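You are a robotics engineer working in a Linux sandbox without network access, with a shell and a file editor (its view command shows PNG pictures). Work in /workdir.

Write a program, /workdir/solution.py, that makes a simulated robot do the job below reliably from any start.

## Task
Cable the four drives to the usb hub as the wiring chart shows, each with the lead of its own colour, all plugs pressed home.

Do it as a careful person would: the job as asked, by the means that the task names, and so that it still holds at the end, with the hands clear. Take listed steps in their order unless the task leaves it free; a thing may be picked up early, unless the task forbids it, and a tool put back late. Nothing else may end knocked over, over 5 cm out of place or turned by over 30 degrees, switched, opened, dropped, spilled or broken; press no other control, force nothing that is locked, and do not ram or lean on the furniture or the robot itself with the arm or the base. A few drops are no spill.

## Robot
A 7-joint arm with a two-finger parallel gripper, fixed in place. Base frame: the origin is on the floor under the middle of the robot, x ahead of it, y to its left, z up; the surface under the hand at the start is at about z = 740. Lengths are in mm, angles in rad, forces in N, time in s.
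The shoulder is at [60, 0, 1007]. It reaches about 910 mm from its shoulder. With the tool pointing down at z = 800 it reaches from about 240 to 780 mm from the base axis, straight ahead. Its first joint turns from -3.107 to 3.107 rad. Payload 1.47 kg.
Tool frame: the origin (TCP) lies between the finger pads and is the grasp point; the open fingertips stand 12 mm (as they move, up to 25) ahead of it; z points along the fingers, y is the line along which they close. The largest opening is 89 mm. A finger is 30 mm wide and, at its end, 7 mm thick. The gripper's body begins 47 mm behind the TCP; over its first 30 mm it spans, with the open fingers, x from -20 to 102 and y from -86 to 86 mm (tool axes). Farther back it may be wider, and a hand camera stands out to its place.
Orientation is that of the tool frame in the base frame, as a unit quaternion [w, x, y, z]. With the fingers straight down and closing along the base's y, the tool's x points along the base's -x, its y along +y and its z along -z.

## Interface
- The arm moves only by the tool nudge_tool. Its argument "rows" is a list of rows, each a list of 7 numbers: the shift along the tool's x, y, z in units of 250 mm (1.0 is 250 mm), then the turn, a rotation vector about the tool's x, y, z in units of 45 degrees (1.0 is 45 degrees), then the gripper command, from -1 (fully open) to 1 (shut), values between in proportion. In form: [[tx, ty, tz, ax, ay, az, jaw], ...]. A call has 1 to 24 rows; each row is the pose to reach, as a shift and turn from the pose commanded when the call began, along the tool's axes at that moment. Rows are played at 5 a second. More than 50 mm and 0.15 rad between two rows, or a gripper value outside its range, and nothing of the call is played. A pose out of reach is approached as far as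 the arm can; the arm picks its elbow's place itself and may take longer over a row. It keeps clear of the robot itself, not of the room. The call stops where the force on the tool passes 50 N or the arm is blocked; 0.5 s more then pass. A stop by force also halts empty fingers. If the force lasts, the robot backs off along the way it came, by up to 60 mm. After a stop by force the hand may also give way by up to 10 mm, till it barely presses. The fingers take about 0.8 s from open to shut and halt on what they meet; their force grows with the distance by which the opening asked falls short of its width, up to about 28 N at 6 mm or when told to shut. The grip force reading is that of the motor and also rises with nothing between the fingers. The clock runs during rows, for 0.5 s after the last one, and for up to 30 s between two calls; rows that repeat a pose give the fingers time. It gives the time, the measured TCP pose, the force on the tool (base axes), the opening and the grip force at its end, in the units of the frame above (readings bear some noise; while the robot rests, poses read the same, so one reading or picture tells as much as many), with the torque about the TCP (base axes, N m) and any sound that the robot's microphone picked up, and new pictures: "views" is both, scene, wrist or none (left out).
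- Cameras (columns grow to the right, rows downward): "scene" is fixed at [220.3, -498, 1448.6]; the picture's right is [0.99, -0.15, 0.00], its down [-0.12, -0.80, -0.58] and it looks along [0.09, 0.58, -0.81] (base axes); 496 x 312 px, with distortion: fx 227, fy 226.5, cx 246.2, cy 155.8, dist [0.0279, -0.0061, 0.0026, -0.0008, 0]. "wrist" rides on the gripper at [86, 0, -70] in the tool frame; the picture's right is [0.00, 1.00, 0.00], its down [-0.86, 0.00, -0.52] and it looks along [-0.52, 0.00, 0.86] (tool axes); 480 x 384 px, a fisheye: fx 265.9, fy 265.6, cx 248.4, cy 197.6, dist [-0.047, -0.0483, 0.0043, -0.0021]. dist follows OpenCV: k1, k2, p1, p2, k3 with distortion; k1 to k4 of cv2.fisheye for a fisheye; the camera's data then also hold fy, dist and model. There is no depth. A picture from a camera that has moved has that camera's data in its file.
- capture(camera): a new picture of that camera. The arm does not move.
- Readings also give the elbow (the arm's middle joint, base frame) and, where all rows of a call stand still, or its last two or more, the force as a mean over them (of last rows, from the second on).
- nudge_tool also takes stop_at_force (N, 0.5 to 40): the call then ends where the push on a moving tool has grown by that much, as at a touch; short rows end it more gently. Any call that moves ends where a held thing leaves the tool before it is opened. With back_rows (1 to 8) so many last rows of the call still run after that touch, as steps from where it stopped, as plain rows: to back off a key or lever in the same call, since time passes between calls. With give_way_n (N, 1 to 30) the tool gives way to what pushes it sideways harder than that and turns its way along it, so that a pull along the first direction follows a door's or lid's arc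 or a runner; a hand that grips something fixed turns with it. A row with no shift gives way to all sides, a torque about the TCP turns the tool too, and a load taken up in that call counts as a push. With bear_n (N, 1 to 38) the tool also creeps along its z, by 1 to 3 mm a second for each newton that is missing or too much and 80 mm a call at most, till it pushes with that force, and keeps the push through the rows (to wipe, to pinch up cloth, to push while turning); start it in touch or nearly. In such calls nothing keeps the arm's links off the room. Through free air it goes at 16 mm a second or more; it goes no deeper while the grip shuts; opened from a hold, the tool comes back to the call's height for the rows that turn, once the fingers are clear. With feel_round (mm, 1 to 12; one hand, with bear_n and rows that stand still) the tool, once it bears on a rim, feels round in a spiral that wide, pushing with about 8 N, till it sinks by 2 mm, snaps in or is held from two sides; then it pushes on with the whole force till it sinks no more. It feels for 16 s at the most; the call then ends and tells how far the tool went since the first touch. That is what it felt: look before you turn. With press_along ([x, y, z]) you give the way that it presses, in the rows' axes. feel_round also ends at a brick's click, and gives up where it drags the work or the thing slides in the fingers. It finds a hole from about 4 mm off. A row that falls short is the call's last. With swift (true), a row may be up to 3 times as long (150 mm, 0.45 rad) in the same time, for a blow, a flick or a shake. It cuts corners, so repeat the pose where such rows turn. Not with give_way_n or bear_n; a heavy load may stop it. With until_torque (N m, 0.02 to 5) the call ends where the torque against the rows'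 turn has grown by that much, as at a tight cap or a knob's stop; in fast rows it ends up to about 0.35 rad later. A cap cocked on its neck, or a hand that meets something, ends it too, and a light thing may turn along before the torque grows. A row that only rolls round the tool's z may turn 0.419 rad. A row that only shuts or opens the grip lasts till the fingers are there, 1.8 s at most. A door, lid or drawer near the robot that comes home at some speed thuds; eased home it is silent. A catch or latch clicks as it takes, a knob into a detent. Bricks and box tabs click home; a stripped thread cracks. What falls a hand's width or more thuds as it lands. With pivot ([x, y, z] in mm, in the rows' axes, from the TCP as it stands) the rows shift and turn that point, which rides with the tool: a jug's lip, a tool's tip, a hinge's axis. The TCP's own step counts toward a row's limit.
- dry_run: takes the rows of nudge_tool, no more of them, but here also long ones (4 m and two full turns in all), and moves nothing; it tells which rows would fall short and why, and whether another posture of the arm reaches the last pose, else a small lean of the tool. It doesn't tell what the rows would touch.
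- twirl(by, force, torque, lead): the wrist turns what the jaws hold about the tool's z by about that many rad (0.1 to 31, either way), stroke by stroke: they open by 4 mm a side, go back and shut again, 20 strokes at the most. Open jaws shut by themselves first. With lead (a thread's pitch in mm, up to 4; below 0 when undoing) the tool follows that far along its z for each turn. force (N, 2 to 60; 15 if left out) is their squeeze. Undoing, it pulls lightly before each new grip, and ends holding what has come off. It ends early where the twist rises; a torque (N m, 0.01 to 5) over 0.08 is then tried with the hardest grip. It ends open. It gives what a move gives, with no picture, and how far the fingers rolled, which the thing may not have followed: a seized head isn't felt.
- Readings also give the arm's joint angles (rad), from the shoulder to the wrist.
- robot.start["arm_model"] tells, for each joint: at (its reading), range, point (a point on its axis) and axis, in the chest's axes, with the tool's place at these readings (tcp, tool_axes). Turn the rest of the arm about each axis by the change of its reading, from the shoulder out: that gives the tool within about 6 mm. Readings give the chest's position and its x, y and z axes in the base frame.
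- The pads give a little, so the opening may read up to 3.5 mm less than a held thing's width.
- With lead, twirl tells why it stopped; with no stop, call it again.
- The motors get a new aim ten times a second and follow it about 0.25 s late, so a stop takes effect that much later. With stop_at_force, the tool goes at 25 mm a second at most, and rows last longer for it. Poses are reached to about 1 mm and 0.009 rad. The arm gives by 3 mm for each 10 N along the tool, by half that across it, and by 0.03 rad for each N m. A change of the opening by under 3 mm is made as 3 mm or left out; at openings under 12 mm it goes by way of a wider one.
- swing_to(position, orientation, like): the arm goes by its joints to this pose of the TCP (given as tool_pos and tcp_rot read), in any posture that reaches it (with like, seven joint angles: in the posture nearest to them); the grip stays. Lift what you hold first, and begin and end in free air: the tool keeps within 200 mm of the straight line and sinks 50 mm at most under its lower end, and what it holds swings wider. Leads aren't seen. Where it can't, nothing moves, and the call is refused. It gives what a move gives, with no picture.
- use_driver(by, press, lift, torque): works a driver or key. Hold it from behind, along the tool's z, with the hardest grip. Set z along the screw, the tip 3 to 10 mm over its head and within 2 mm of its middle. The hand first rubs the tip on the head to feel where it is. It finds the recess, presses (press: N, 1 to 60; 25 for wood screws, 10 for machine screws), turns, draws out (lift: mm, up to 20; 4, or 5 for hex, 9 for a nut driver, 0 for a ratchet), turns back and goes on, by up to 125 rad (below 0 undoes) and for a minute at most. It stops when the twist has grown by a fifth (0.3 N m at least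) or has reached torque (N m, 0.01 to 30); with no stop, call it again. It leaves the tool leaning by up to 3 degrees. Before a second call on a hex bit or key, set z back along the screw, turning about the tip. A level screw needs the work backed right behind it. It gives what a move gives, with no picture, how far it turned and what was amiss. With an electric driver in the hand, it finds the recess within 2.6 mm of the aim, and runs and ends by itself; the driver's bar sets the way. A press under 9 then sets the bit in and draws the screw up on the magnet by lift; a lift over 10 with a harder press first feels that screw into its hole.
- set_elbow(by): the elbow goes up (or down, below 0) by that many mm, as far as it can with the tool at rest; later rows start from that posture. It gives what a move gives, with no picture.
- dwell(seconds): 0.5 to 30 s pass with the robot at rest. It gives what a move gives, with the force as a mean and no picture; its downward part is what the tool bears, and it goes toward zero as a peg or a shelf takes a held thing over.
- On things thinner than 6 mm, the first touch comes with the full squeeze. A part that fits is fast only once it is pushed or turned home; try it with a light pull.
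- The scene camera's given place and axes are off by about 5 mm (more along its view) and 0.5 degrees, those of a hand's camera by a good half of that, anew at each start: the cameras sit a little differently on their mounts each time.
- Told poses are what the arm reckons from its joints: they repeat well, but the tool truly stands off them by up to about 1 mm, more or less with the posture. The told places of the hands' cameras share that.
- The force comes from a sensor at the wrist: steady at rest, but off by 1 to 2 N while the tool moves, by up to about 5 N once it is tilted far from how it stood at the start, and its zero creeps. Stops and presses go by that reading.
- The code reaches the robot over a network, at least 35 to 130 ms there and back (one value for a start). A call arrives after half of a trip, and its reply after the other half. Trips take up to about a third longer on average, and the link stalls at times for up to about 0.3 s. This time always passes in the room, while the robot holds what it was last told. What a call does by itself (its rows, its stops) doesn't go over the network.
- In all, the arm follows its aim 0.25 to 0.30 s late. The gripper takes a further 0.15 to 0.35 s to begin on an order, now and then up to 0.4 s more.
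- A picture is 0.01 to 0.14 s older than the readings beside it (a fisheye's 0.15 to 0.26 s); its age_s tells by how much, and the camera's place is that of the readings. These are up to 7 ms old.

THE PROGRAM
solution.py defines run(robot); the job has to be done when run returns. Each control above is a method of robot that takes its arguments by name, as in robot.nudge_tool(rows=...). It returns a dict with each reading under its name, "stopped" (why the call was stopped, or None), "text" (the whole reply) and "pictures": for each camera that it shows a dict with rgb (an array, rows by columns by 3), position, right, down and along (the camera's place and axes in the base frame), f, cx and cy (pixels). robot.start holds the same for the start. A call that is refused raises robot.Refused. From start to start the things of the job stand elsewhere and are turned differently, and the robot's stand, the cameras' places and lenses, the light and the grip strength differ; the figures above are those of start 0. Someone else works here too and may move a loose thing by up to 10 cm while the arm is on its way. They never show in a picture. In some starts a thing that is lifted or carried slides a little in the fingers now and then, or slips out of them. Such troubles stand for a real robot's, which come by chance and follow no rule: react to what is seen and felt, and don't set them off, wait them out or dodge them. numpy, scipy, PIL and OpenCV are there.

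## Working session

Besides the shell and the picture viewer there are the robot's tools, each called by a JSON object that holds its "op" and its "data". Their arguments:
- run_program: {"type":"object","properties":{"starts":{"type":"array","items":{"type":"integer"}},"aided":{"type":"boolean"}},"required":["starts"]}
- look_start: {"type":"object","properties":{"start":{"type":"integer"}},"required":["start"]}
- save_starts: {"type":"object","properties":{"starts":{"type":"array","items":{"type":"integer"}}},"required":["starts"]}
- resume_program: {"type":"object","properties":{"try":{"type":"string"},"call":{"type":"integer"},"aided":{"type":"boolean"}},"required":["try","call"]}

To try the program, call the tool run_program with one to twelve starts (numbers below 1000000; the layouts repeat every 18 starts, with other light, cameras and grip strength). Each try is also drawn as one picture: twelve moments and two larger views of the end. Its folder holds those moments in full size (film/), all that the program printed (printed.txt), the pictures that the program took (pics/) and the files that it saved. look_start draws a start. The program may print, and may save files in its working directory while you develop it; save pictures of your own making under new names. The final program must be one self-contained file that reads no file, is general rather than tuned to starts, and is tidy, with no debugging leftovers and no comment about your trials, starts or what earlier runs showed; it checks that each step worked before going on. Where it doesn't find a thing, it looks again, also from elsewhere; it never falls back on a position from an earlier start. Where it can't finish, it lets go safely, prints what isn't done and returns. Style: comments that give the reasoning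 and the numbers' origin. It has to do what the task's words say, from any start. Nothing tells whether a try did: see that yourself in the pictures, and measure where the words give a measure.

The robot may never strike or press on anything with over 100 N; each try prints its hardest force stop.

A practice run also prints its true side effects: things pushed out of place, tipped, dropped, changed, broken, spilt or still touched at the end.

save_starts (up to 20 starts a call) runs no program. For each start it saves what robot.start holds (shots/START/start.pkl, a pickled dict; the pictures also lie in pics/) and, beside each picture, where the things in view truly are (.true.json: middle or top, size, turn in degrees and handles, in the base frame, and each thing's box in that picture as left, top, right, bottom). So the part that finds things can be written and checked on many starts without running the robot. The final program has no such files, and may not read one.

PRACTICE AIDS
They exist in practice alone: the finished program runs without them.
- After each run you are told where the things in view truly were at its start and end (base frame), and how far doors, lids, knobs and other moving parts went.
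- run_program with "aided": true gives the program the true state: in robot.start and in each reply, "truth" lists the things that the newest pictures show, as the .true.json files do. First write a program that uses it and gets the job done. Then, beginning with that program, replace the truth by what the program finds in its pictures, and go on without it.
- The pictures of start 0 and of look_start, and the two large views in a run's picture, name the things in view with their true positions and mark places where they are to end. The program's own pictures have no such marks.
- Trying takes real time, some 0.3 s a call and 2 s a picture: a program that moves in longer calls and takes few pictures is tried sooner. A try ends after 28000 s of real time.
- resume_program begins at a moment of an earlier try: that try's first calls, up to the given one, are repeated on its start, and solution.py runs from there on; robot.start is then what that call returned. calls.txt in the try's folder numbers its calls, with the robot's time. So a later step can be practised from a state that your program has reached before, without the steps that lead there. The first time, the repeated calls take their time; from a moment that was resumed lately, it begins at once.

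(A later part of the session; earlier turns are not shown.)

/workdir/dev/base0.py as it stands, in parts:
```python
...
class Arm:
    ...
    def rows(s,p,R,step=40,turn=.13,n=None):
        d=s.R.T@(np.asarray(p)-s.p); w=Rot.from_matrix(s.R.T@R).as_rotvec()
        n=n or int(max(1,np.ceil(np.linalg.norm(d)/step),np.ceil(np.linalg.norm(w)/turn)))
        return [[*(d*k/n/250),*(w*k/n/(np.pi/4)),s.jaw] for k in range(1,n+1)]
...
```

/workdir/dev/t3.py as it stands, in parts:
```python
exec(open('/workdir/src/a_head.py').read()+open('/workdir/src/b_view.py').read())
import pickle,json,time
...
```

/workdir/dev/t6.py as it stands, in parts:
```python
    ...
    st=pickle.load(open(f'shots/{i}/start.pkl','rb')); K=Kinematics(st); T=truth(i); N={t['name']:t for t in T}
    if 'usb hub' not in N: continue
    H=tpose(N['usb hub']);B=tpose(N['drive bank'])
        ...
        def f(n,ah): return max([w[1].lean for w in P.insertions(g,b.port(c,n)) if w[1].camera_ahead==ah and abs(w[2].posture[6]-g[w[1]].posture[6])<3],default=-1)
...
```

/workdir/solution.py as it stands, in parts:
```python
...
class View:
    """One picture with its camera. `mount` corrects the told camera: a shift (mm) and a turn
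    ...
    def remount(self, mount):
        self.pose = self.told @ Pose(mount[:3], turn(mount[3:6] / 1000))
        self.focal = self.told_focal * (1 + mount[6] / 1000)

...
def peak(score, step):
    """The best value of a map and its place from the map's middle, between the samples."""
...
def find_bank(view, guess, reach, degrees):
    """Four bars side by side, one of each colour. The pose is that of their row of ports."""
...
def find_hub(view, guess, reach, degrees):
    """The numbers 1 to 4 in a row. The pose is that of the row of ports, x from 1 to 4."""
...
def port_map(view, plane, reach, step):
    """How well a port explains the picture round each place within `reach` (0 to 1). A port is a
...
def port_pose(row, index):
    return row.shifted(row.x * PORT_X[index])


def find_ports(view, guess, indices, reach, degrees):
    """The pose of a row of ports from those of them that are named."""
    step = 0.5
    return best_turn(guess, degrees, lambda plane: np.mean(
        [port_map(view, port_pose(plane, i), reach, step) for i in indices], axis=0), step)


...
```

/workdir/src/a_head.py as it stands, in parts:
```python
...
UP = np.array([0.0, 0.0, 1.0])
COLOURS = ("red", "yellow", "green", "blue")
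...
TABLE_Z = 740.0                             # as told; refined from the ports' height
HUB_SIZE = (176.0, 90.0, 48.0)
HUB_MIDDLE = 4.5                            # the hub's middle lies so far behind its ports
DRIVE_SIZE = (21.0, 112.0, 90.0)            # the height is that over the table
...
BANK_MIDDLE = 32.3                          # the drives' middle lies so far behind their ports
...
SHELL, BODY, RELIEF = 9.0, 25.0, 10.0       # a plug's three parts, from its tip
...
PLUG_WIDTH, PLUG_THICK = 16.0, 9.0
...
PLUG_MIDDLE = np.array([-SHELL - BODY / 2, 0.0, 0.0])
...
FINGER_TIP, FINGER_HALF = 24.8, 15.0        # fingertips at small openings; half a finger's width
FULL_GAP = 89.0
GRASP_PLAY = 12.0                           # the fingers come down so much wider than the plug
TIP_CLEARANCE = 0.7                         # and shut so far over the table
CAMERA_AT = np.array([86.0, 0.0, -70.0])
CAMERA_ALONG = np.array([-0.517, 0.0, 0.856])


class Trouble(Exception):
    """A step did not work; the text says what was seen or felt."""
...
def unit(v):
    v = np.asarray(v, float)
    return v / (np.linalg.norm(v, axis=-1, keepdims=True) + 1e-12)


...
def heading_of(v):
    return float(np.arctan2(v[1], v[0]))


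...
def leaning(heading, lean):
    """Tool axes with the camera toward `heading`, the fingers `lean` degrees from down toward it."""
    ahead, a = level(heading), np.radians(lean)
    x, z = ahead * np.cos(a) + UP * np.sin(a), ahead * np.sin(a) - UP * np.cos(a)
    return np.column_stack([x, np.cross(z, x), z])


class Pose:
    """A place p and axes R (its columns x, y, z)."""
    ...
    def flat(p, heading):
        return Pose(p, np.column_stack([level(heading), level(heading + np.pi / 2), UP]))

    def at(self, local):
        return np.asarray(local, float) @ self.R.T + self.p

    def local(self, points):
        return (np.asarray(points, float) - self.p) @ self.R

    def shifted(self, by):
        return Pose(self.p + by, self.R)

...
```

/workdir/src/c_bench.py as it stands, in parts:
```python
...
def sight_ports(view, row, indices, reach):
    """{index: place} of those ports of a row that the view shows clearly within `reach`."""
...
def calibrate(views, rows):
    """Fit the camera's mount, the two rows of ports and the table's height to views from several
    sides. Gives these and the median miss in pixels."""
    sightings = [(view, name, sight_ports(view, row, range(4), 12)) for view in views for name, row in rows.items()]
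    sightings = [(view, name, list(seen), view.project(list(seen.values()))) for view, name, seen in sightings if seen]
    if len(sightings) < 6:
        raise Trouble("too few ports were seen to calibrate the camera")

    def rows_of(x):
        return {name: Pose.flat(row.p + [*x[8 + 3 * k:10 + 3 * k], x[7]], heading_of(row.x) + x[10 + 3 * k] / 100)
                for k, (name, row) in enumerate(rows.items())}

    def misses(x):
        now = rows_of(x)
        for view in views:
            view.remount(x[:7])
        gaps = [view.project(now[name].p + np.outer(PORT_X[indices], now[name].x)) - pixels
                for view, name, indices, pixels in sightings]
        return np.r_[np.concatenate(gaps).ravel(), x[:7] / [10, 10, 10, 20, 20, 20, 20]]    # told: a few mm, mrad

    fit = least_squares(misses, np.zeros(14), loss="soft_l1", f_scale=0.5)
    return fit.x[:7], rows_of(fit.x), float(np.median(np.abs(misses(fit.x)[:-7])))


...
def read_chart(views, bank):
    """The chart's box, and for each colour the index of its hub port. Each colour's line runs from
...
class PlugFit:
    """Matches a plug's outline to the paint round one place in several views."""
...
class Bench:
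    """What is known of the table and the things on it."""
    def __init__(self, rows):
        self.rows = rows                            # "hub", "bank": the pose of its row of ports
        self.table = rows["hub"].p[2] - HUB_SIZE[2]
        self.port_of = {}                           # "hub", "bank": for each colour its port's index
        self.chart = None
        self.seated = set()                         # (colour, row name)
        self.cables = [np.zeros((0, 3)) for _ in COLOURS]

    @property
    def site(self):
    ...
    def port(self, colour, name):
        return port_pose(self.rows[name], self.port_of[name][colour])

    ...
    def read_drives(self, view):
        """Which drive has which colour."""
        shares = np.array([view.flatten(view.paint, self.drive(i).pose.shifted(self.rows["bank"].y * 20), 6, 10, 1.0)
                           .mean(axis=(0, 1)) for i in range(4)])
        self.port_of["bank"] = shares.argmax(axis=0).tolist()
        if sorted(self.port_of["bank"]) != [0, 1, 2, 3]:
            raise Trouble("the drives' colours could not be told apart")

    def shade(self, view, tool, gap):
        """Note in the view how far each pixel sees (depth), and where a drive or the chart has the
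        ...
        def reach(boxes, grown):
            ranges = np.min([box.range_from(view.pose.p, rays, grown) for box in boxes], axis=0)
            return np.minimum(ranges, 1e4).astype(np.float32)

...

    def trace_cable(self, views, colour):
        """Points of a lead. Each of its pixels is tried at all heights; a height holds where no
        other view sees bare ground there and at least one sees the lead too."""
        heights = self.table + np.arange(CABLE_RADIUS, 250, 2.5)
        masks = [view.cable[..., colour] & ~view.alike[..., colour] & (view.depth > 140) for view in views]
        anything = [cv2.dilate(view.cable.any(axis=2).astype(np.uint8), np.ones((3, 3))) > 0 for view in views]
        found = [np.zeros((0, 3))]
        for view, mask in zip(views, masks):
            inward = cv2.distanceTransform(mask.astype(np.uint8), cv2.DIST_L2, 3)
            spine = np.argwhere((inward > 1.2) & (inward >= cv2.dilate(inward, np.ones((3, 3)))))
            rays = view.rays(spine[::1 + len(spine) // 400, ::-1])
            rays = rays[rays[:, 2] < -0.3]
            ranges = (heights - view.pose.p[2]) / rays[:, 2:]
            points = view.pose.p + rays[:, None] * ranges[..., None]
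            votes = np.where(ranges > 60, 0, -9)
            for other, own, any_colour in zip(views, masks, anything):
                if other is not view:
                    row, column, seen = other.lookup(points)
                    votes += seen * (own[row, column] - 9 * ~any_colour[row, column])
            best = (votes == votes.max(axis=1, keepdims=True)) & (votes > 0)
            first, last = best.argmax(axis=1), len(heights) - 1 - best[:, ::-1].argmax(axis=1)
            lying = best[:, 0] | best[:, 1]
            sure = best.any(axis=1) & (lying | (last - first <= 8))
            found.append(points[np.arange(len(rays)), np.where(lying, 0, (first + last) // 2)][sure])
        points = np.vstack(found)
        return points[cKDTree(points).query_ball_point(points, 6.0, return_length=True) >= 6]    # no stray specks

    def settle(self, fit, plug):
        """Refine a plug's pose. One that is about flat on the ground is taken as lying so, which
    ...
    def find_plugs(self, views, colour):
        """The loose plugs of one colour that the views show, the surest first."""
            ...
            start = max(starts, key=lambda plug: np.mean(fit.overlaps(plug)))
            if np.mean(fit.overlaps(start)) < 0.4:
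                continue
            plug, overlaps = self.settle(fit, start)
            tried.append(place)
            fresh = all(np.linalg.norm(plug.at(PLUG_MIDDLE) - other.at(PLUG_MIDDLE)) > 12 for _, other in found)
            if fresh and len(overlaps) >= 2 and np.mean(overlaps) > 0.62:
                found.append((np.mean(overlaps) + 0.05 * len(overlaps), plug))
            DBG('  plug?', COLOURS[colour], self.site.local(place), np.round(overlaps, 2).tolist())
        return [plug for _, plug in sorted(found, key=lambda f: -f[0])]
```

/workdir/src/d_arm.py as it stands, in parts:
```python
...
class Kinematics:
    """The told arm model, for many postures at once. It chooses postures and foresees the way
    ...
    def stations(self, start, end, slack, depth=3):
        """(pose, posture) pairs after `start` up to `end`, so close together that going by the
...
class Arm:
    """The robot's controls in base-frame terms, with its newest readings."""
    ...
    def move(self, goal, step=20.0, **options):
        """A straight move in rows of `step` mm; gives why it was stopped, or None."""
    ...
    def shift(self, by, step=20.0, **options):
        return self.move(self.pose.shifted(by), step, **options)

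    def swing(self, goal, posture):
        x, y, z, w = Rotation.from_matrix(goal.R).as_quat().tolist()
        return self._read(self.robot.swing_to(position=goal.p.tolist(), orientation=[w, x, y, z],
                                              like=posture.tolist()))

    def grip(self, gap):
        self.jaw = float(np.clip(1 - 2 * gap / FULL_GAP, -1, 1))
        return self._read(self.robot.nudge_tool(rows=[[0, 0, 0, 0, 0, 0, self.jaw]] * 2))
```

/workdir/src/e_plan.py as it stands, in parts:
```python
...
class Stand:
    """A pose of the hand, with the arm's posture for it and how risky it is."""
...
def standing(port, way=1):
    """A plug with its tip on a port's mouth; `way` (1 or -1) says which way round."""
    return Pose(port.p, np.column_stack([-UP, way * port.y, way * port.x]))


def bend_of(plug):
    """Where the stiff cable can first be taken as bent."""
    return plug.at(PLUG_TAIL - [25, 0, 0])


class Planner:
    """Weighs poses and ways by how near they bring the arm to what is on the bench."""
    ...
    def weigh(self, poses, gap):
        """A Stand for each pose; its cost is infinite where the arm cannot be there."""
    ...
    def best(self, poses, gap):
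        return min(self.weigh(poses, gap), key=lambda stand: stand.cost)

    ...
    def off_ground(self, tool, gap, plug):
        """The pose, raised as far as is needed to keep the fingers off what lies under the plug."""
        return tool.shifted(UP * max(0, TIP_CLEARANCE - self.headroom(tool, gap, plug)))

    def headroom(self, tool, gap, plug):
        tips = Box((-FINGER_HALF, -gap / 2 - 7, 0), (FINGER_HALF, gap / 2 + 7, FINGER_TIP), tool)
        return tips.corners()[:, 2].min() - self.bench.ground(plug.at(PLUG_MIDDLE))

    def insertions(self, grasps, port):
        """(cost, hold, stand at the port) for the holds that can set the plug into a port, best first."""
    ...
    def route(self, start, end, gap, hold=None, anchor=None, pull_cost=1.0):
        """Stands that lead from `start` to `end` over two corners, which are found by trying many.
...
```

```bash
cd /workdir && sed -i "s/if 'usb hub' not in N: continue/if 'usb hub' not in N or 'drive bank' not in N: continue/" dev/t6.py && python3 - <<'EOF'
s=open('/workdir/dev/t6.py').read()
s=s.replace("""line+=f" | {l[0]:4.0f},{l[1]:4.0f} hub {f('hub',1):2}/{f('hub',0):2} bank {f('bank',1):2}/{f('bank',0):2}\"""",
"""G={h:Stand(None,np.zeros(7)) for h in HOLDS if h.roll==0}
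        def m(n,ah): return min([w[1].lean for w in P.insertions(G,b.port(c,n)) if w[1].camera_ahead==ah],default=99)
        def k(ah): return max([h.lean for h in g if h.camera_ahead==ah],default=-99)
        line=line or f"need hub {m('hub',1):2}/{m('hub',0):2} bank {m('bank',1):2}/{m('bank',0):2}"
        line+=f" | {l[0]:4.0f},{l[1]:4.0f} can {k(1):3}/{k(0):3}\"""")
open('/workdir/dev/t6.py','w').write(s)
EOF
time python3 dev/t6.py
```

```text
layout 0 -135.0 423.0
  r need hub 30/15 bank 15/ 0 |  138, -46 can -99/  0 |   98, 262 can  15/-99
  y need hub 30/ 0 bank 15/15 | -244, -83 can  60/ 40 | -177, 220 can  60/ 40
  g need hub 30/ 0 bank 15/15 | -126, -70 can   0/  0 | -107, 239 can   0/  0
  b need hub 30/15 bank 15/ 0 |  218, -53 can  60/ 40 |  165, 252 can  60/ 40
layout 2 -43.0 442.0
  r need hub 30/15 bank 30/15 |  116, -76 can   0/  0 |  131, 234 can   0/  0
  y need hub 30/ 0 bank 15/15 | -215, -77 can  60/ 40 | -245, 232 can  60/ 40
  g need hub 30/ 0 bank 15/15 | -124, -49 can -40/-40 | -112, 261 can  15/ 15
  b need hub 30/15 bank 15/ 0 |  208, -86 can  60/ 40 |  171, 222 can  60/ 40
layout 3 -51.0 514.0
  r need hub 30/15 bank 30/15 |  147, -48 can  30/ 30 |  120, 261 can  15/ 15
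  y need hub 30/ 0 bank 15/15 | -165, -93 can  60/ 40 | -207, 214 can  60/ 40
  g need hub 30/ 0 bank 15/15 | -127, -84 can  15/ 15 | -151, 226 can  55/ 40
  b need hub 30/15 bank 15/ 0 |  195, -42 can  60/ 40 |  221, 266 can  60/ 40
layout 4 -94.0 380.0
  r need hub 30/15 bank 15/ 0 |  108, -85 can -99/ 15 |  122, 225 can   0/  0
  y need hub 30/ 0 bank 15/15 | -173, -72 can  60/ 40 | -236, 232 can  60/ 40
  g need hub 30/ 0 bank 15/15 | -136, -98 can  40/ 40 | -128, 212 can -20/-20
  b need hub 30/15 bank 15/ 0 |  189, -11 can  60/ 40 |  212, 298 can  60/ 40
layout 5 -49.0 432.0
  r need hub 30/15 bank 15/ 0 |  125, -95 can -99/ 15 |  123, 215 can -20/-99
  y need hub 30/ 0 bank 15/15 | -181,-105 can  60/ 40 | -200, 204 can  60/ 40
  g need hub 30/ 0 bank 15/15 | -100, -96 can  30/ 15 | -127, 213 can -99/-99
  b need hub 30/15 bank 15/ 0 |  172, -40 can  60/ 40 |  236, 264 can  60/ 40
layout 8 -45.0 533.0
  r need hub 30/15 bank 48/15 |  115, -82 can  15/ 15 |  133, 227 can -99/-99
  y need hub 30/15 bank 30/15 | -245, -77 can  48/ 40 | -183, 227 can  60/ 40
  g need hub 30/ 0 bank 15/15 | -138, -66 can  15/ 15 | -141, 244 can  48/ 40
  b need hub 30/15 bank 15/ 0 |  183, -73 can  60/ 40 |  247, 230 can  60/ 40
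layout 9 -46.0 430.0
  r need hub 30/15 bank 15/ 0 |  133, -70 can -99/ 15 |  143, 240 can  15/ 15
  y need hub 30/ 0 bank 15/15 | -169, -41 can  60/ 40 | -221, 265 can  60/ 40
  g need hub 30/ 0 bank 15/15 | -117, -49 can -40/-40 | -116, 260 can  15/ 15
  b need hub 30/15 bank 15/ 0 |  172, -57 can  60/ 40 |  210, 251 can  60/ 40
layout 11 -92.0 405.0
  r need hub 30/15 bank 15/ 0 |  134, -26 can -99/-99 |   68, 277 can  15/-20
  y need hub 30/ 0 bank 15/15 | -189, -31 can  60/ 40 |  -58, 251 can   0/-20
  g need hub 30/ 0 bank 15/15 | -126, -42 can -40/-40 | -138, 265 can  60/ 40
  b need hub 30/15 bank 15/ 0 |  181, -36 can  60/ 40 |  196, 273 can  60/ 40
layout 13 -93.0 380.0
  r need hub 30/15 bank 15/ 0 |  154, -78 can  48/ 40 |  123, 230 can   0/  0
  y need hub 30/ 0 bank 15/15 | -238, -94 can  60/ 40 | -191, 211 can  60/ 40
  g need hub 30/ 0 bank 15/15 | -180, -76 can  60/ 40 | -140, 232 can  60/ 40
  b need hub 30/15 bank 15/ 0 |  212, -64 can  60/ 40 |  189, 245 can  60/ 40
layout 14 -91.0 358.0
  r need hub 30/15 bank 15/ 0 |  113, -32 can -99/-99 |  123, 278 can  15/ 15
  y need hub 30/ 0 bank 15/15 | -184, -14 can  60/ 40 | -160, 295 can  60/ 40
  g need hub 30/ 0 bank 15/15 | -119, -39 can -99/-99 |  -99, 271 can  15/-20
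  b need hub 30/15 bank 15/ 0 |  219, -59 can  60/ 40 |  180, 249 can  60/ 40
layout 15 -41.0 442.0
  r need hub 30/15 bank 30/15 |  125, -61 can -20/  0 |  132, 249 can  15/ 15
  y need hub 30/ 0 bank 15/15 | -185, -63 can  60/ 40 | -232, 243 can  60/ 40
  g need hub 30/ 0 bank 15/15 | -140, -61 can  15/ 15 | -135, 249 can  40/ 40
  b need hub 30/15 bank 15/ 0 |  168, -65 can  60/ 40 |  167, 244 can  60/ 40
layout 16 -92.0 406.0
  r need hub 30/15 bank 15/15 |  140, -44 can   0/  0 |   72, 258 can  15/-20
  y need hub 30/ 0 bank 15/15 | -164, -84 can  60/ 40 | -201, 222 can  60/ 40
  g need hub 30/ 0 bank 15/15 | -206, -97 can  60/ 40 | -155, 203 can  60/ 40
  b need hub 30/15 bank 15/ 0 |  207, -65 can  60/ 40 |  181, 244 can  60/ 40
real	0m6.090s
user	0m6.161s
sys	0m0.076s
```

```bash
cd /workdir && cat > src/f_job.py <<'EOF'
# ---------------------------------------------------------------- the job

class Job:
    def __init__(self, robot):
        self.robot, self.arm, self.kinematics = robot, Arm(robot), Kinematics(robot.start)
        self.mount = np.zeros(7)
        self.bench = self.planner = None

    # -- moving and looking

    def here(self):
        return Stand(self.arm.pose, self.arm.joints)

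    def swing(self, stand, slack=12):
        for pose, posture in self.kinematics.stations((self.arm.pose, self.arm.joints), (stand.pose, stand.posture), slack):
            if self.arm.swing(pose, posture):
                raise Trouble("the arm was stopped on its way")

    def travel(self, stand, **carrying):
        for halt in self.planner.route(self.here(), stand, self.arm.gap, **carrying):
            self.swing(halt)

    def picture(self):
        view = View(self.robot.capture(camera="wrist")["pictures"]["wrist"], self.mount)
        if self.bench and self.bench.chart:
            self.bench.shade(view, self.arm.pose, self.arm.gap)
        return view

    def look(self, place, heading, lean):
        """A picture from about `place` (site axes), with the tool's heading and lean in degrees."""
        site = self.bench.site
        changes = list(itertools.product((0, -50, 50), (0, -50, -100, 50), (0, 50), (0, -35, 35)))
        poses = []
        for *shift, turned in changes:
            R = leaning(heading_of(site.x) + np.radians(heading + turned), lean)
            poses.append(Pose(site.at(np.add(place, shift)) - R @ CAMERA_AT, R))
        stands = self.planner.weigh(poses, FULL_GAP)
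        costs = [stand.cost + 0.01 * np.abs(change).sum() for stand, change in zip(stands, changes)]
        if not np.isfinite(min(costs)):
            raise Trouble("a place to look from is out of reach")
        self.travel(stands[np.argmin(costs)])
        if self.arm.gap < FULL_GAP - 5:
            self.arm.grip(FULL_GAP)                 # open fingers hide least
        return self.picture()

    # -- getting to know the bench

    def set_rows(self, rows):
        self.bench = Bench(rows)
        self.planner = Planner(self.kinematics, self.bench)

    def find_bench(self):
        scene = View(self.robot.start["pictures"]["scene"])
        score, bank = find_bank(scene, Pose.flat([200, 0, TABLE_Z + DRIVE_SIZE[2]], 0), 650, range(-180, 0, 15))
        if score < 0.3:
            raise Trouble("the drives were not seen")
        self.set_rows({"hub": Pose(bank.at([0, -110, HUB_SIZE[2] - DRIVE_SIZE[2]]), bank.R), "bank": bank})
        overview = self.look((0, 70, 340), 90, 20)
        _, bank = find_bank(overview, bank, 60, range(-20, 21, 4))
        _, hub = find_hub(overview, self.bench.rows["hub"], 60, range(-24, 25, 3))
        bank_score, bank = find_ports(overview, bank, range(4), 20, range(-12, 13))
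        hub_score, hub = find_ports(overview, hub, range(4), 5, range(-3, 4))
        DBG('scores', score, bank_score, hub_score)
        self.set_rows({"hub": hub, "bank": bank})
        chart_views = [self.look((x, 130, 400), 90, 55) for x in (70, -70)]
        views = [overview, self.look((0, 50, 270), 180, 25), self.look((-150, 50, 210), 180, -20),
                 self.look((150, 50, 210), 0, -20), self.look((0, 50, 270), 0, 25)]
        rise = self.feel_hub_top() - hub.p[2]
        self.mount, rows, miss = calibrate(views, {name: row.shifted(UP * rise) for name, row in self.bench.rows.items()})
        DBG('calibrated', self.mount, miss, 'rise', rise)
        for view in chart_views:
            view.remount(self.mount)
        self.set_rows(rows)
        self.bench.read_drives(overview)
        self.bench.chart, self.bench.port_of["hub"] = read_chart(chart_views, rows["bank"])

    def feel_hub_top(self):
        """Its height by a light touch, which is surer than the pictures' depth."""
        hub = self.bench.rows["hub"]
        self.arm.grip(PLUG_WIDTH)
        self.travel(self.planner.best([Pose(hub.at([0, -15, FINGER_TIP + 12]), leaning(heading_of(hub.x) + turned, 0))
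                                       for turned in (0.5, 1.0, 1.5)], PLUG_WIDTH))
        if not self.arm.touch(-UP * 24):
            raise Trouble("the hub's top was not felt")
        top = self.arm.pose.p[2] - FINGER_TIP
        self.arm.shift(UP * 30)
        return top

    def survey(self):
        """Look at the whole bench from six places and note where everything is now."""
        places = [(-220, 0, 300), (-160, 190, 300), (0, 150, 380), (160, 190, 300), (220, 0, 300), (0, -20, 380)]
        first = int(np.argmin(np.linalg.norm(self.bench.site.at(places) - self.arm.pose.p, axis=1)))
        views = [self.look(place, 90, 30 if place[1] < 100 else 15) for place in places[first:] + places[:first]]
        self.bench.update(views)
        DBG_SURVEY(self, views)

    # -- handling a plug

    def take(self, plug, colour, hold, stand):
        """Grip a plug in the given hold and lift it a little."""
        gap = hold.width + GRASP_PLAY
        back = unit(UP - 2 * stand.pose.z) * 50
        self.arm.grip(gap)
        self.travel(Stand(stand.pose.shifted(back), stand.posture))
        views = [self.picture()]
        self.arm.shift(-back / 2)
        views.append(self.picture())
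        seen, overlaps = self.bench.settle(PlugFit(views, colour, plug.at(PLUG_MIDDLE)), plug)
        DBG('  close', np.round(overlaps, 2).tolist(), plug.local(seen.p), DBG_PLUG(seen, colour))
        if np.mean(overlaps) < 0.55 or np.linalg.norm(seen.p - plug.p) > 12:
            raise Trouble(f"the {COLOURS[colour]} plug was not where it had been seen")
        tool = self.planner.off_ground(seen @ hold.tool, gap, seen)
        self.arm.move(tool.shifted(back / 3))
        if self.arm.move(tool.shifted(UP * 3), step=4, stop_at_force=7):
            raise Trouble(f"the hand met something over the {COLOURS[colour]} plug")
        if self.planner.headroom(tool, gap, seen) < 2:
            # Touching the table tells just how deep the plug will sit in the fingers.
            self.arm.touch(tool.p - UP * 5 - self.arm.pose.p)
            DBG('  touched', self.arm.pose.p - tool.p, self.arm.force)
            tool = tool.shifted(UP * np.clip(self.arm.pose.p[2] + TIP_CLEARANCE - tool.p[2], -2.5, 2.5))
        self.arm.reach(tool)
        self.arm.grip(0)
        DBG('  gripped', self.arm.gap, self.arm.pose.p - tool.p, self.arm.force)
        self.arm.shift(unit(2 * UP - tool.z) * 30, step=10)
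        self.check_grip(hold)

    def check_grip(self, hold):
        if not hold.width - 3.5 < self.arm.gap < hold.width + 1.5:      # the pads give
            raise Trouble(f"the fingers are {self.arm.gap:.0f} mm apart, so they hold no plug")

    def lay_down(self, colour, hold, stand, **tether):
        self.travel(Stand(stand.pose.shifted(UP * 25), stand.posture), hold=hold, **tether)
        self.check_grip(hold)
        self.arm.touch(-UP * 30, step=3)
        self.arm.shift(UP * 1.5)
        self.arm.grip(hold.width + GRASP_PLAY)

    def insert(self, colour, name, hold, stand, **tether):
        """Set the held plug into its port, so deep that it stays."""
        self.travel(Stand(stand.pose.shifted(UP * 35), stand.posture), hold=hold, **tether)
        self.check_grip(hold)
        port = self.bench.port(colour, name)
        view = self.picture()
        score, place = peak(port_map(view, port, 4, 0.25), 0.25)
        DBG('  port seen', round(score, 2), place, 'held', DBG_PLUG(self.arm.pose @ hold.plug, colour))
        self.arm.snapped = False
        for offset in ((0, 0), (2.5, 0), (-2.5, 0), (0, 2.5), (0, -2.5), (5, 0), (-5, 0)):
            aim = stand.pose.shifted(port.R @ [*offset, 0])
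            if self.arm.move(aim.shifted(UP * 8), step=5, stop_at_force=10):
                raise Trouble("the hand met something over the port")
            self.arm.reach(aim.shifted(UP * 4))
            self.check_grip(hold)
            free = self.arm.force
            self.arm.touch(-UP * 12)
            touched = self.arm.pose.p[2]
            self.arm.push(12, free)
            DBG('  peck', offset, 'touch', round(touched - aim.p[2], 1), 'sink', round(touched - self.arm.pose.p[2], 1), self.arm.force - free, self.arm.snapped)
            if self.arm.snapped or touched - self.arm.pose.p[2] > 1.1:
                self.arm.push(18, free)
                DBG('  pushed', round(touched - self.arm.pose.p[2], 1), self.arm.force - free, self.arm.snapped)
                self.arm.ease(free)
                return
            self.arm.ease(free)
        raise Trouble(f"the {COLOURS[colour]} plug did not enter its port")

    def press(self, colour, name):
        """Press a plug that stands in its port home by its shoulders; the grip alone would slip."""
        port = self.bench.port(colour, name)
        self.arm.grip(PLUG_WIDTH + 6)
        if not self.arm.snapped:
            way = np.sign(self.arm.pose.y @ port.y)
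            above = Pose(port.p + UP * (FINGER_TIP + 40), leaning(heading_of(-way * port.x), 0))
            self.arm.move(above, step=8)
            self.arm.reach(above)
            DBG_SHOT()
            self.arm.grip(8)
            free = self.arm.force
            self.arm.touch(-UP * 17)
            touched = self.arm.pose.p[2] - FINGER_TIP - port.p[2]
            self.arm.push(42, free)
            DBG('  pressed', round(touched, 1), round(self.arm.pose.p[2] - FINGER_TIP - port.p[2], 1), self.arm.force - free, self.arm.snapped)
            self.arm.ease(free)
            self.arm.shift(UP * 3)
            self.arm.grip(PLUG_WIDTH + 8)
        if not self.arm.snapped:
            raise Trouble(f"the {COLOURS[colour]} plug did not snap home")
        self.bench.seated.add((colour, name))

    def withdraw(self):
        """Back out the way the hand points."""
        stopped = self.arm.shift(-self.arm.pose.z * 70, step=5, stop_at_force=6)
        DBG('  withdrawn', stopped and stopped[:60])

    # -- choosing what to do

    def tether(self, plug, colour):
        """Where the lead's other end is, and how much it matters not to pull at it."""
        for c, name in self.bench.seated:
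            if c == colour:
                return dict(anchor=bend_of(standing(self.bench.port(c, name))) - UP * SHELL, pull_cost=1.0)
        others = [other for other in self.bench.plugs[colour] if other is not plug]
        return dict(anchor=bend_of(others[0] if others else plug), pull_cost=0.02)

    def advance(self, colour, name, which):
        plugs = sorted(self.bench.plugs[colour], key=lambda plug: self.bench.site.local(plug.p)[1])
        if not plugs:
            raise Trouble("no plug seen")
        port = self.bench.port(colour, name)
        for plug in plugs[::which]:
            grasps = self.planner.grasps(plug, colour)
            tether = self.tether(plug, colour)
            ways = self.planner.insertions(grasps, port)
            DBG(COLOURS[colour], name, self.bench.site.local(plug.p), len(grasps), [(round(w[0], 1), w[1]) for w in ways[:4]])
            if ways:
                _, hold, stand = ways[0]
                self.take(plug, colour, hold, grasps[hold])
                self.bench.cables[colour] = np.zeros((0, 3))
                self.insert(colour, name, hold, stand, **tether)
                self.press(colour, name)
                return
            staging = self.planner.staging(colour, grasps, [port], tether["anchor"])
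            if staging:
                cost, hold, stand = staging
                DBG('  staging', round(cost, 1), hold, self.bench.site.local((stand.pose @ hold.plug).p), (stand.pose @ hold.plug).x @ self.bench.site.R)
                self.take(plug, colour, hold, grasps[hold])
                self.bench.cables[colour] = np.zeros((0, 3))
                self.lay_down(colour, hold, stand, **tether)
                return
        raise Trouble("no way")

    def work(self):
        self.find_bench()
        for colour, name, which in SEQUENCE:
            for _ in range(3):
                if (colour, name) not in self.bench.seated:
                    try:
                        self.survey()
                        self.advance(colour, name, which)
                    except (Trouble, self.robot.Refused) as trouble:
                        DBG('TROUBLE', trouble)
                        DBG_SHOT()
                        self.arm.grip(28)
                    self.withdraw()
        self.survey()


def run(robot):
    Job(robot).work()
EOF
python3 - <<'EOF'
s=open('/workdir/src/d_arm.py').read()
s=s.replace('''    def swing(self, goal, posture):''','''    def reach(self, goal):
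        """A short move, repeated till the readings agree with the goal."""
        for _ in range(3):
            self.move(goal, step=8)
            if np.linalg.norm(self.pose.p - goal.p) < 0.4:
                break

    def touch(self, by, step=1.2):
        """Creep till something is felt; gives whether it was."""
        return bool(self.shift(by, step, stop_at_force=2))

    def push(self, force, free):
        """Push down in steps, up to `force` over the reading `free` or till a snap is heard. Each
        step also gives way to any side force, which would slide the light hub."""
        for _ in range(10):
            felt = self.force - free
            if self.snapped or felt[2] > force - 1.5:
                break
            down = min(3.0, 1.25 * GIVE[2] * (force - felt[2]))
            if self.shift([*np.clip(felt[:2] * GIVE[:2], -1, 1), -down], step=1.5):
                break

    def ease(self, free):
        """Back off till the reading is about `free` again."""
        self.shift(self.pose.R @ ((self.force - free) @ self.pose.R * GIVE))

    def swing(self, goal, posture):''')
open('/workdir/src/d_arm.py','w').write(s)
s=open('/workdir/src/a_head.py').read()
s=s.replace("CAMERA_ALONG = np.array([-0.517, 0.0, 0.856])\n","GIVE = np.array([0.15, 0.15, 0.3])          # mm for each N, as told\n")
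open('/workdir/src/a_head.py','w').write(s)
s=open('/workdir/src/c_bench.py').read()
s=s.replace('''"""Fit the camera's mount, the two rows of ports and the table's height to views from several
    sides. Gives these and the median miss in pixels."""''','''"""Fit the camera's mount and the two rows of ports to views from several sides. Gives these
    and the median miss in pixels."""''')
s=s.replace("[*x[8 + 3 * k:10 + 3 * k], x[7]], heading_of(row.x) + x[10 + 3 * k] / 100","[*x[7 + 3 * k:9 + 3 * k], 0], heading_of(row.x) + x[9 + 3 * k] / 100").replace("np.zeros(14)","np.zeros(13)")
s=s.replace('''        self.cables = [np.zeros((0, 3)) for _ in COLOURS]
''','''        self.cables = [np.zeros((0, 3)) for _ in COLOURS]
        self.plugs = [[] for _ in COLOURS]          # the loose ones
''')
s=s.replace('''    def trace_cable(self, views, colour):''','''    def update(self, views):
        for name in self.rows:
            self.follow_row(views, name)
        self.cables = [self.trace_cable(views, colour) for colour in range(4)]
        self.plugs = [self.find_plugs(views, colour) for colour in range(4)]

    def follow_row(self, views, name):
        """Find a row of ports again."""
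        row = self.rows[name]
        free = [i for c, i in enumerate(self.port_of[name]) if (c, name) not in self.seated]
        seen = [entry for view in views for entry in sight_ports(view, row, free, 12).items()] if free else []
        DBG('  row', name, [(i, (port_pose(row, i).local(p)[:2]).round(1).tolist()) for i, p in seen if i == free[0]], len(seen))
        if len(seen) < 2:
            return

        def moved(x):
            return Pose.flat(row.p + [x[0], x[1], 0], heading_of(row.x) + x[2] / 100)

        self.rows[name] = moved(least_squares(lambda x: np.r_[np.ravel([port_pose(moved(x), i).p - place for i, place in seen]), 0.1 * x],
                                              np.zeros(3), loss="soft_l1", f_scale=0.5).x)

    def trace_cable(self, views, colour):''')
s=s.replace("            DBG('  plug?', COLOURS[colour], self.site.local(place), np.round(overlaps, 2).tolist())\n","            DBG2('  plug?', COLOURS[colour], self.site.local(place), np.round(overlaps, 2).tolist())\n")
open('/workdir/src/c_bench.py','w').write(s)
EOF
cat > dev/devtail.py <<'EOF'


# ---- dev only
import pickle, time, traceback
np.set_printoptions(precision=1, suppress=True, linewidth=200, legacy='1.25') if np.__version__[0]=='2' else np.set_printoptions(precision=1, suppress=True, linewidth=200)
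LOG = []; STATES = []; TRUTH = []
def DBG(*a): print(f'[{SPY.n}]', *a, file=OUT, flush=True)
def DBG2(*a): pass
def DBG_SHOT(): SPY.capture(camera='wrist'); SPY.capture(camera='scene')
def DBG_PLUG(plug, c):
    T = [t for n, r in LOG[-6:] for t in r.get('truth') or [] if t['name'] == COLOURS[c] + ' usb plug']; m = plug.at([-22, 0, 0])
    s = f"dip{np.degrees(np.arcsin(-plug.x[2])):.0f} roll{np.degrees(np.arcsin(plug.y[2])):.0f}"
    if not T: return s
    t = min(T, key=lambda t: np.linalg.norm(t['centre'] - m))
    return f"err{(m - t['centre']) @ plug.R} tdip{90 - t['tilt']} " + s
def DBG_SURVEY(job, views):
    b = job.bench; STATES.append((SPY.n, len(LOG), job.mount, {k: (r.p, r.R) for k, r in b.rows.items()}, (b.chart.pose.p, b.chart.pose.R), set(b.seated)))
    DBG('SURVEY t', SPY.last['clock'], 'hub', b.rows['hub'].at([0, HUB_MIDDLE, 0]), round(np.degrees(heading_of(b.rows['hub'].x)), 1), 'bank', b.rows['bank'].at([0, BANK_MIDDLE, 0]), sorted(COLOURS[c][0] + n[0] for c, n in b.seated))
    for c in range(4):
        if b.plugs[c]: DBG('   ', COLOURS[c][0], ' | '.join(f"{b.site.local(p.at(PLUG_MIDDLE)).round()} h{np.degrees(heading_of(p.x @ b.site.R)):.0f} {DBG_PLUG(p, c)}" for p in b.plugs[c]))
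class Spy:
    def __init__(s, robot): s.r = robot; s.start = robot.start; s.Refused = robot.Refused; s.last = robot.start; s.n = 0
    def __getattr__(s, name):
        def call(**kw):
            r = getattr(s.r, name)(**kw); s.n += 1
            if 'tool_pos' in r: s.last = r
            if name == 'capture':
                LOG.append((str(s.n), dict(r, **{k: s.last[k] for k in ('tool_pos', 'tcp_rot', 'finger_gap', 'joint angles')})))
            else:
                TRACE.write(f"{s.n} {name[:5]} t={r.get('clock')} p={r.get('tool_pos')} F={r.get('force')} gap={r.get('finger_gap')} q={np.round(r.get('joint angles',0),1).tolist()} {r.get('heard') or ''} {(r['stopped'] or '')[:70]}\n"); TRACE.flush()
            return r
        return call
_run = run
def run(robot):
    global SPY, TRACE, OUT
    TRACE = open('trace.txt', 'w'); OUT = open('dbg.txt', 'w'); SPY = Spy(robot); t = time.time()
    try: _run(SPY)
    except Exception: DBG(traceback.format_exc()); print('CRASH')
    finally:
        pickle.dump(LOG, open('log.pkl', 'wb')); pickle.dump(STATES, open('states.pkl', 'wb')); TRACE.close(); print('real', round(time.time() - t), 'cpu', round(time.process_time()))
EOF
cat > dev/build.sh <<'EOF'
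#!/bin/bash
# dev/build.sh [extra.py]: dev build with logging;  dev/build.sh final: clean build
cd /workdir
if [ "$1" = final ]; then cat src/*.py | grep -v 'DBG' > solution.py; else cat src/*.py $1 dev/devtail.py > solution.py; fi
python3 -m py_compile solution.py && wc -l solution.py
EOF
chmod +x dev/build.sh
cat > dev/s1.py <<'EOF'

SEQUENCE = [(3,'bank',1),(3,'hub',1),(1,'hub',1),(1,'bank',1)]
EOF
dev/build.sh dev/s1.py; df -h /workdir | tail -1
```

```text
1291 solution.py
/dev/vda        252G  1.5G   80G   2% /
```

{"op": "run_program", "data": {"starts": [4,17], "aided": true}}

```text
start 4: the program ran to its end; ended at 587 s after 494 calls; force stops 1, the hardest at 50 N; side effects: none; picture: runs/012_start4/film.png
truly, at the start (base frame, mm): red usb lead middle [438.0, -68.0, 743.0]; red usb plug middle [284.0, -46.0, 744.0], turned -94.0 degrees; red usb plug middle [594.0, -66.0, 744.0], turned -94.0 degrees; yellow usb lead middle [452.0, 276.0, 743.0]; yellow usb plug middle [302.0, 235.0, 744.0], turned -79.0 degrees; yellow usb plug middle [607.0, 292.0, 744.0], turned -79.0 degrees; green usb lead middle [430.0, 204.0, 743.0]; green usb plug middle [275.0, 198.0, 744.0], turned -92.0 degrees; green usb plug middle [585.0, 185.0, 744.0], turned -92.0 degrees; blue usb lead middle [510.0, -156.0, 743.0]; blue usb plug middle [357.0, -129.0, 744.0], turned -95.0 degrees; blue usb plug middle [665.0, -157.0, 744.0], turned -95.0 degrees; usb hub middle [375.0, 60.0, 764.0], turned -94.0 degrees; drive bank middle [510.0, 65.0, 785.0], turned -88.0 degrees
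truly, at the end (base frame, mm): red usb lead middle [438.0, -68.0, 743.0]; red usb plug middle [284.0, -46.0, 744.0], turned -94.0 degrees; red usb plug middle [594.0, -66.0, 744.0], turned -94.0 degrees; yellow usb lead middle [461.0, 85.0, 877.0]; yellow usb plug middle [376.0, 123.0, 801.0], turned 176.0 degrees; yellow usb plug middle [501.0, 83.0, 841.0], turned -17.0 degrees; green usb lead middle [430.0, 204.0, 743.0]; green usb plug middle [275.0, 198.0, 744.0], turned -92.0 degrees; green usb plug middle [585.0, 185.0, 744.0], turned -92.0 degrees; blue usb lead middle [495.0, 67.0, 842.0]; blue usb plug middle [481.0, 2.0, 844.0], turned 3.0 degrees; blue usb plug middle [395.0, 95.0, 792.0], turned -72.0 degrees; brown card box left front ear middle [349.0, -327.0, 741.0], turned to -0.0 degrees (shut 90.0, open 0.0); brown card box left side middle [447.0, -327.0, 741.0], turned to 0.0 degrees (shut 90.0, open 0.0); power pack middle [520.0, -250.0, 753.0], turned 4.0 degrees; usb hub middle [375.0, 60.0, 764.0], turned -94.0 degrees
truly, parts that move: door lever turns from 0 (shut) to 40 (open) degrees: -0 at the start, -0 to -0 on the way, -0 at the end; brown card box left side turns from 90 (shut) to 0 (open) degrees: 0 at the start, 0 to 0 on the way, 0 at the end; brown card box left front ear turns from 90 (shut) to 0 (open) degrees: -0 at the start, -0 to -0 on the way, -0 at the end; brown card box left lid wing turns from 90 (shut) to 0 (open) degrees: 0 at the start, 0 to 0 on the way, 0 at the end; brown card box left back ear turns from 90 (shut) to 0 (open) degrees: 0 at the start, 0 to 0 on the way, 0 at the end
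real 684 cpu 35

start 17: the program ran to its end; ended at 598 s after 484 calls; force stops 1, the hardest at 50 N; side effects: none; picture: runs/012_start17/film.png
truly, at the start (base frame, mm): red usb lead middle [472.0, 355.0, 743.0]; red usb plug middle [353.0, 253.0, 744.0], turned -45.0 degrees; red usb plug middle [572.0, 473.0, 744.0], turned -45.0 degrees; yellow usb lead middle [268.0, 621.0, 743.0]; yellow usb plug middle [159.0, 509.0, 744.0], turned -49.0 degrees; yellow usb plug middle [393.0, 713.0, 744.0], turned -49.0 degrees; green usb lead middle [278.0, 538.0, 743.0]; green usb plug middle [190.0, 410.0, 744.0], turned -39.0 degrees; green usb plug middle [386.0, 650.0, 744.0], turned -39.0 degrees; blue usb lead middle [525.0, 316.0, 743.0]; blue usb plug middle [399.0, 225.0, 744.0], turned -50.0 degrees; blue usb plug middle [635.0, 426.0, 744.0], turned -50.0 degrees; brown card box left front ear middle [584.0, 122.0, 741.0], turned to -0.0 degrees (shut 90.0, open 0.0); brown card box inner wall middle [634.0, 5.0, 741.0], turned to 0.0 degrees (shut 90.0, open 0.0); brown card box wall top middle [652.0, 22.0, 741.0], turned to -0.0 degrees (shut 90.0, open 0.0); brown card box left side middle [653.0, 191.0, 741.0], turned to 0.0 degrees (shut 90.0, open 0.0)
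truly, at the end (base frame, mm): red usb lead middle [472.0, 355.0, 743.0]; red usb plug middle [353.0, 253.0, 744.0], turned -45.0 degrees; red usb plug middle [572.0, 473.0, 744.0], turned -45.0 degrees; yellow usb lead middle [268.0, 621.0, 743.0]; yellow usb plug middle [159.0, 509.0, 744.0], turned -49.0 degrees; yellow usb plug middle [393.0, 713.0, 744.0], turned -49.0 degrees; green usb lead middle [278.0, 538.0, 743.0]; green usb plug middle [190.0, 410.0, 744.0], turned -39.0 degrees; green usb plug middle [386.0, 650.0, 744.0], turned -39.0 degrees; blue usb lead middle [411.0, 383.0, 843.0]; blue usb plug middle [304.0, 402.0, 792.0], turned -82.0 degrees; blue usb plug middle [445.0, 434.0, 843.0], turned 44.0 degrees; usb hub middle [328.0, 400.0, 764.0], turned -44.0 degrees; drive bank middle [423.0, 501.0, 785.0], turned -45.0 degrees
truly, parts that move: brown card box left front ear turns from 90 (shut) to 0 (open) degrees: -0 at the start, -0 to -0 on the way, -0 at the end; brown card box inner wall turns from 90 (shut) to 0 (open) degrees: 0 at the start, 0 to 0 on the way, 0 at the end; brown card box wall top turns from 90 (shut) to 0 (open) degrees: -0 at the start, -0 to -0 on the way, -0 at the end; brown card box left side turns from 90 (shut) to 0 (open) degrees: 0 at the start, 0 to 0 on the way, 0 at the end; door lever turns from 0 (shut) to 40 (open) degrees: -0 at the start, -0 to -0 on the way, -0 at the end; brown card box left back ear turns from 90 (shut) to 0 (open) degrees: 0 at the start, 0 to 0 on the way, 0 at the end; brown card box left lid wing turns from 90 (shut) to 0 (open) degrees: 0 at the start, 0 to 0 on the way, 0 at the end
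real 598 cpu 42
```

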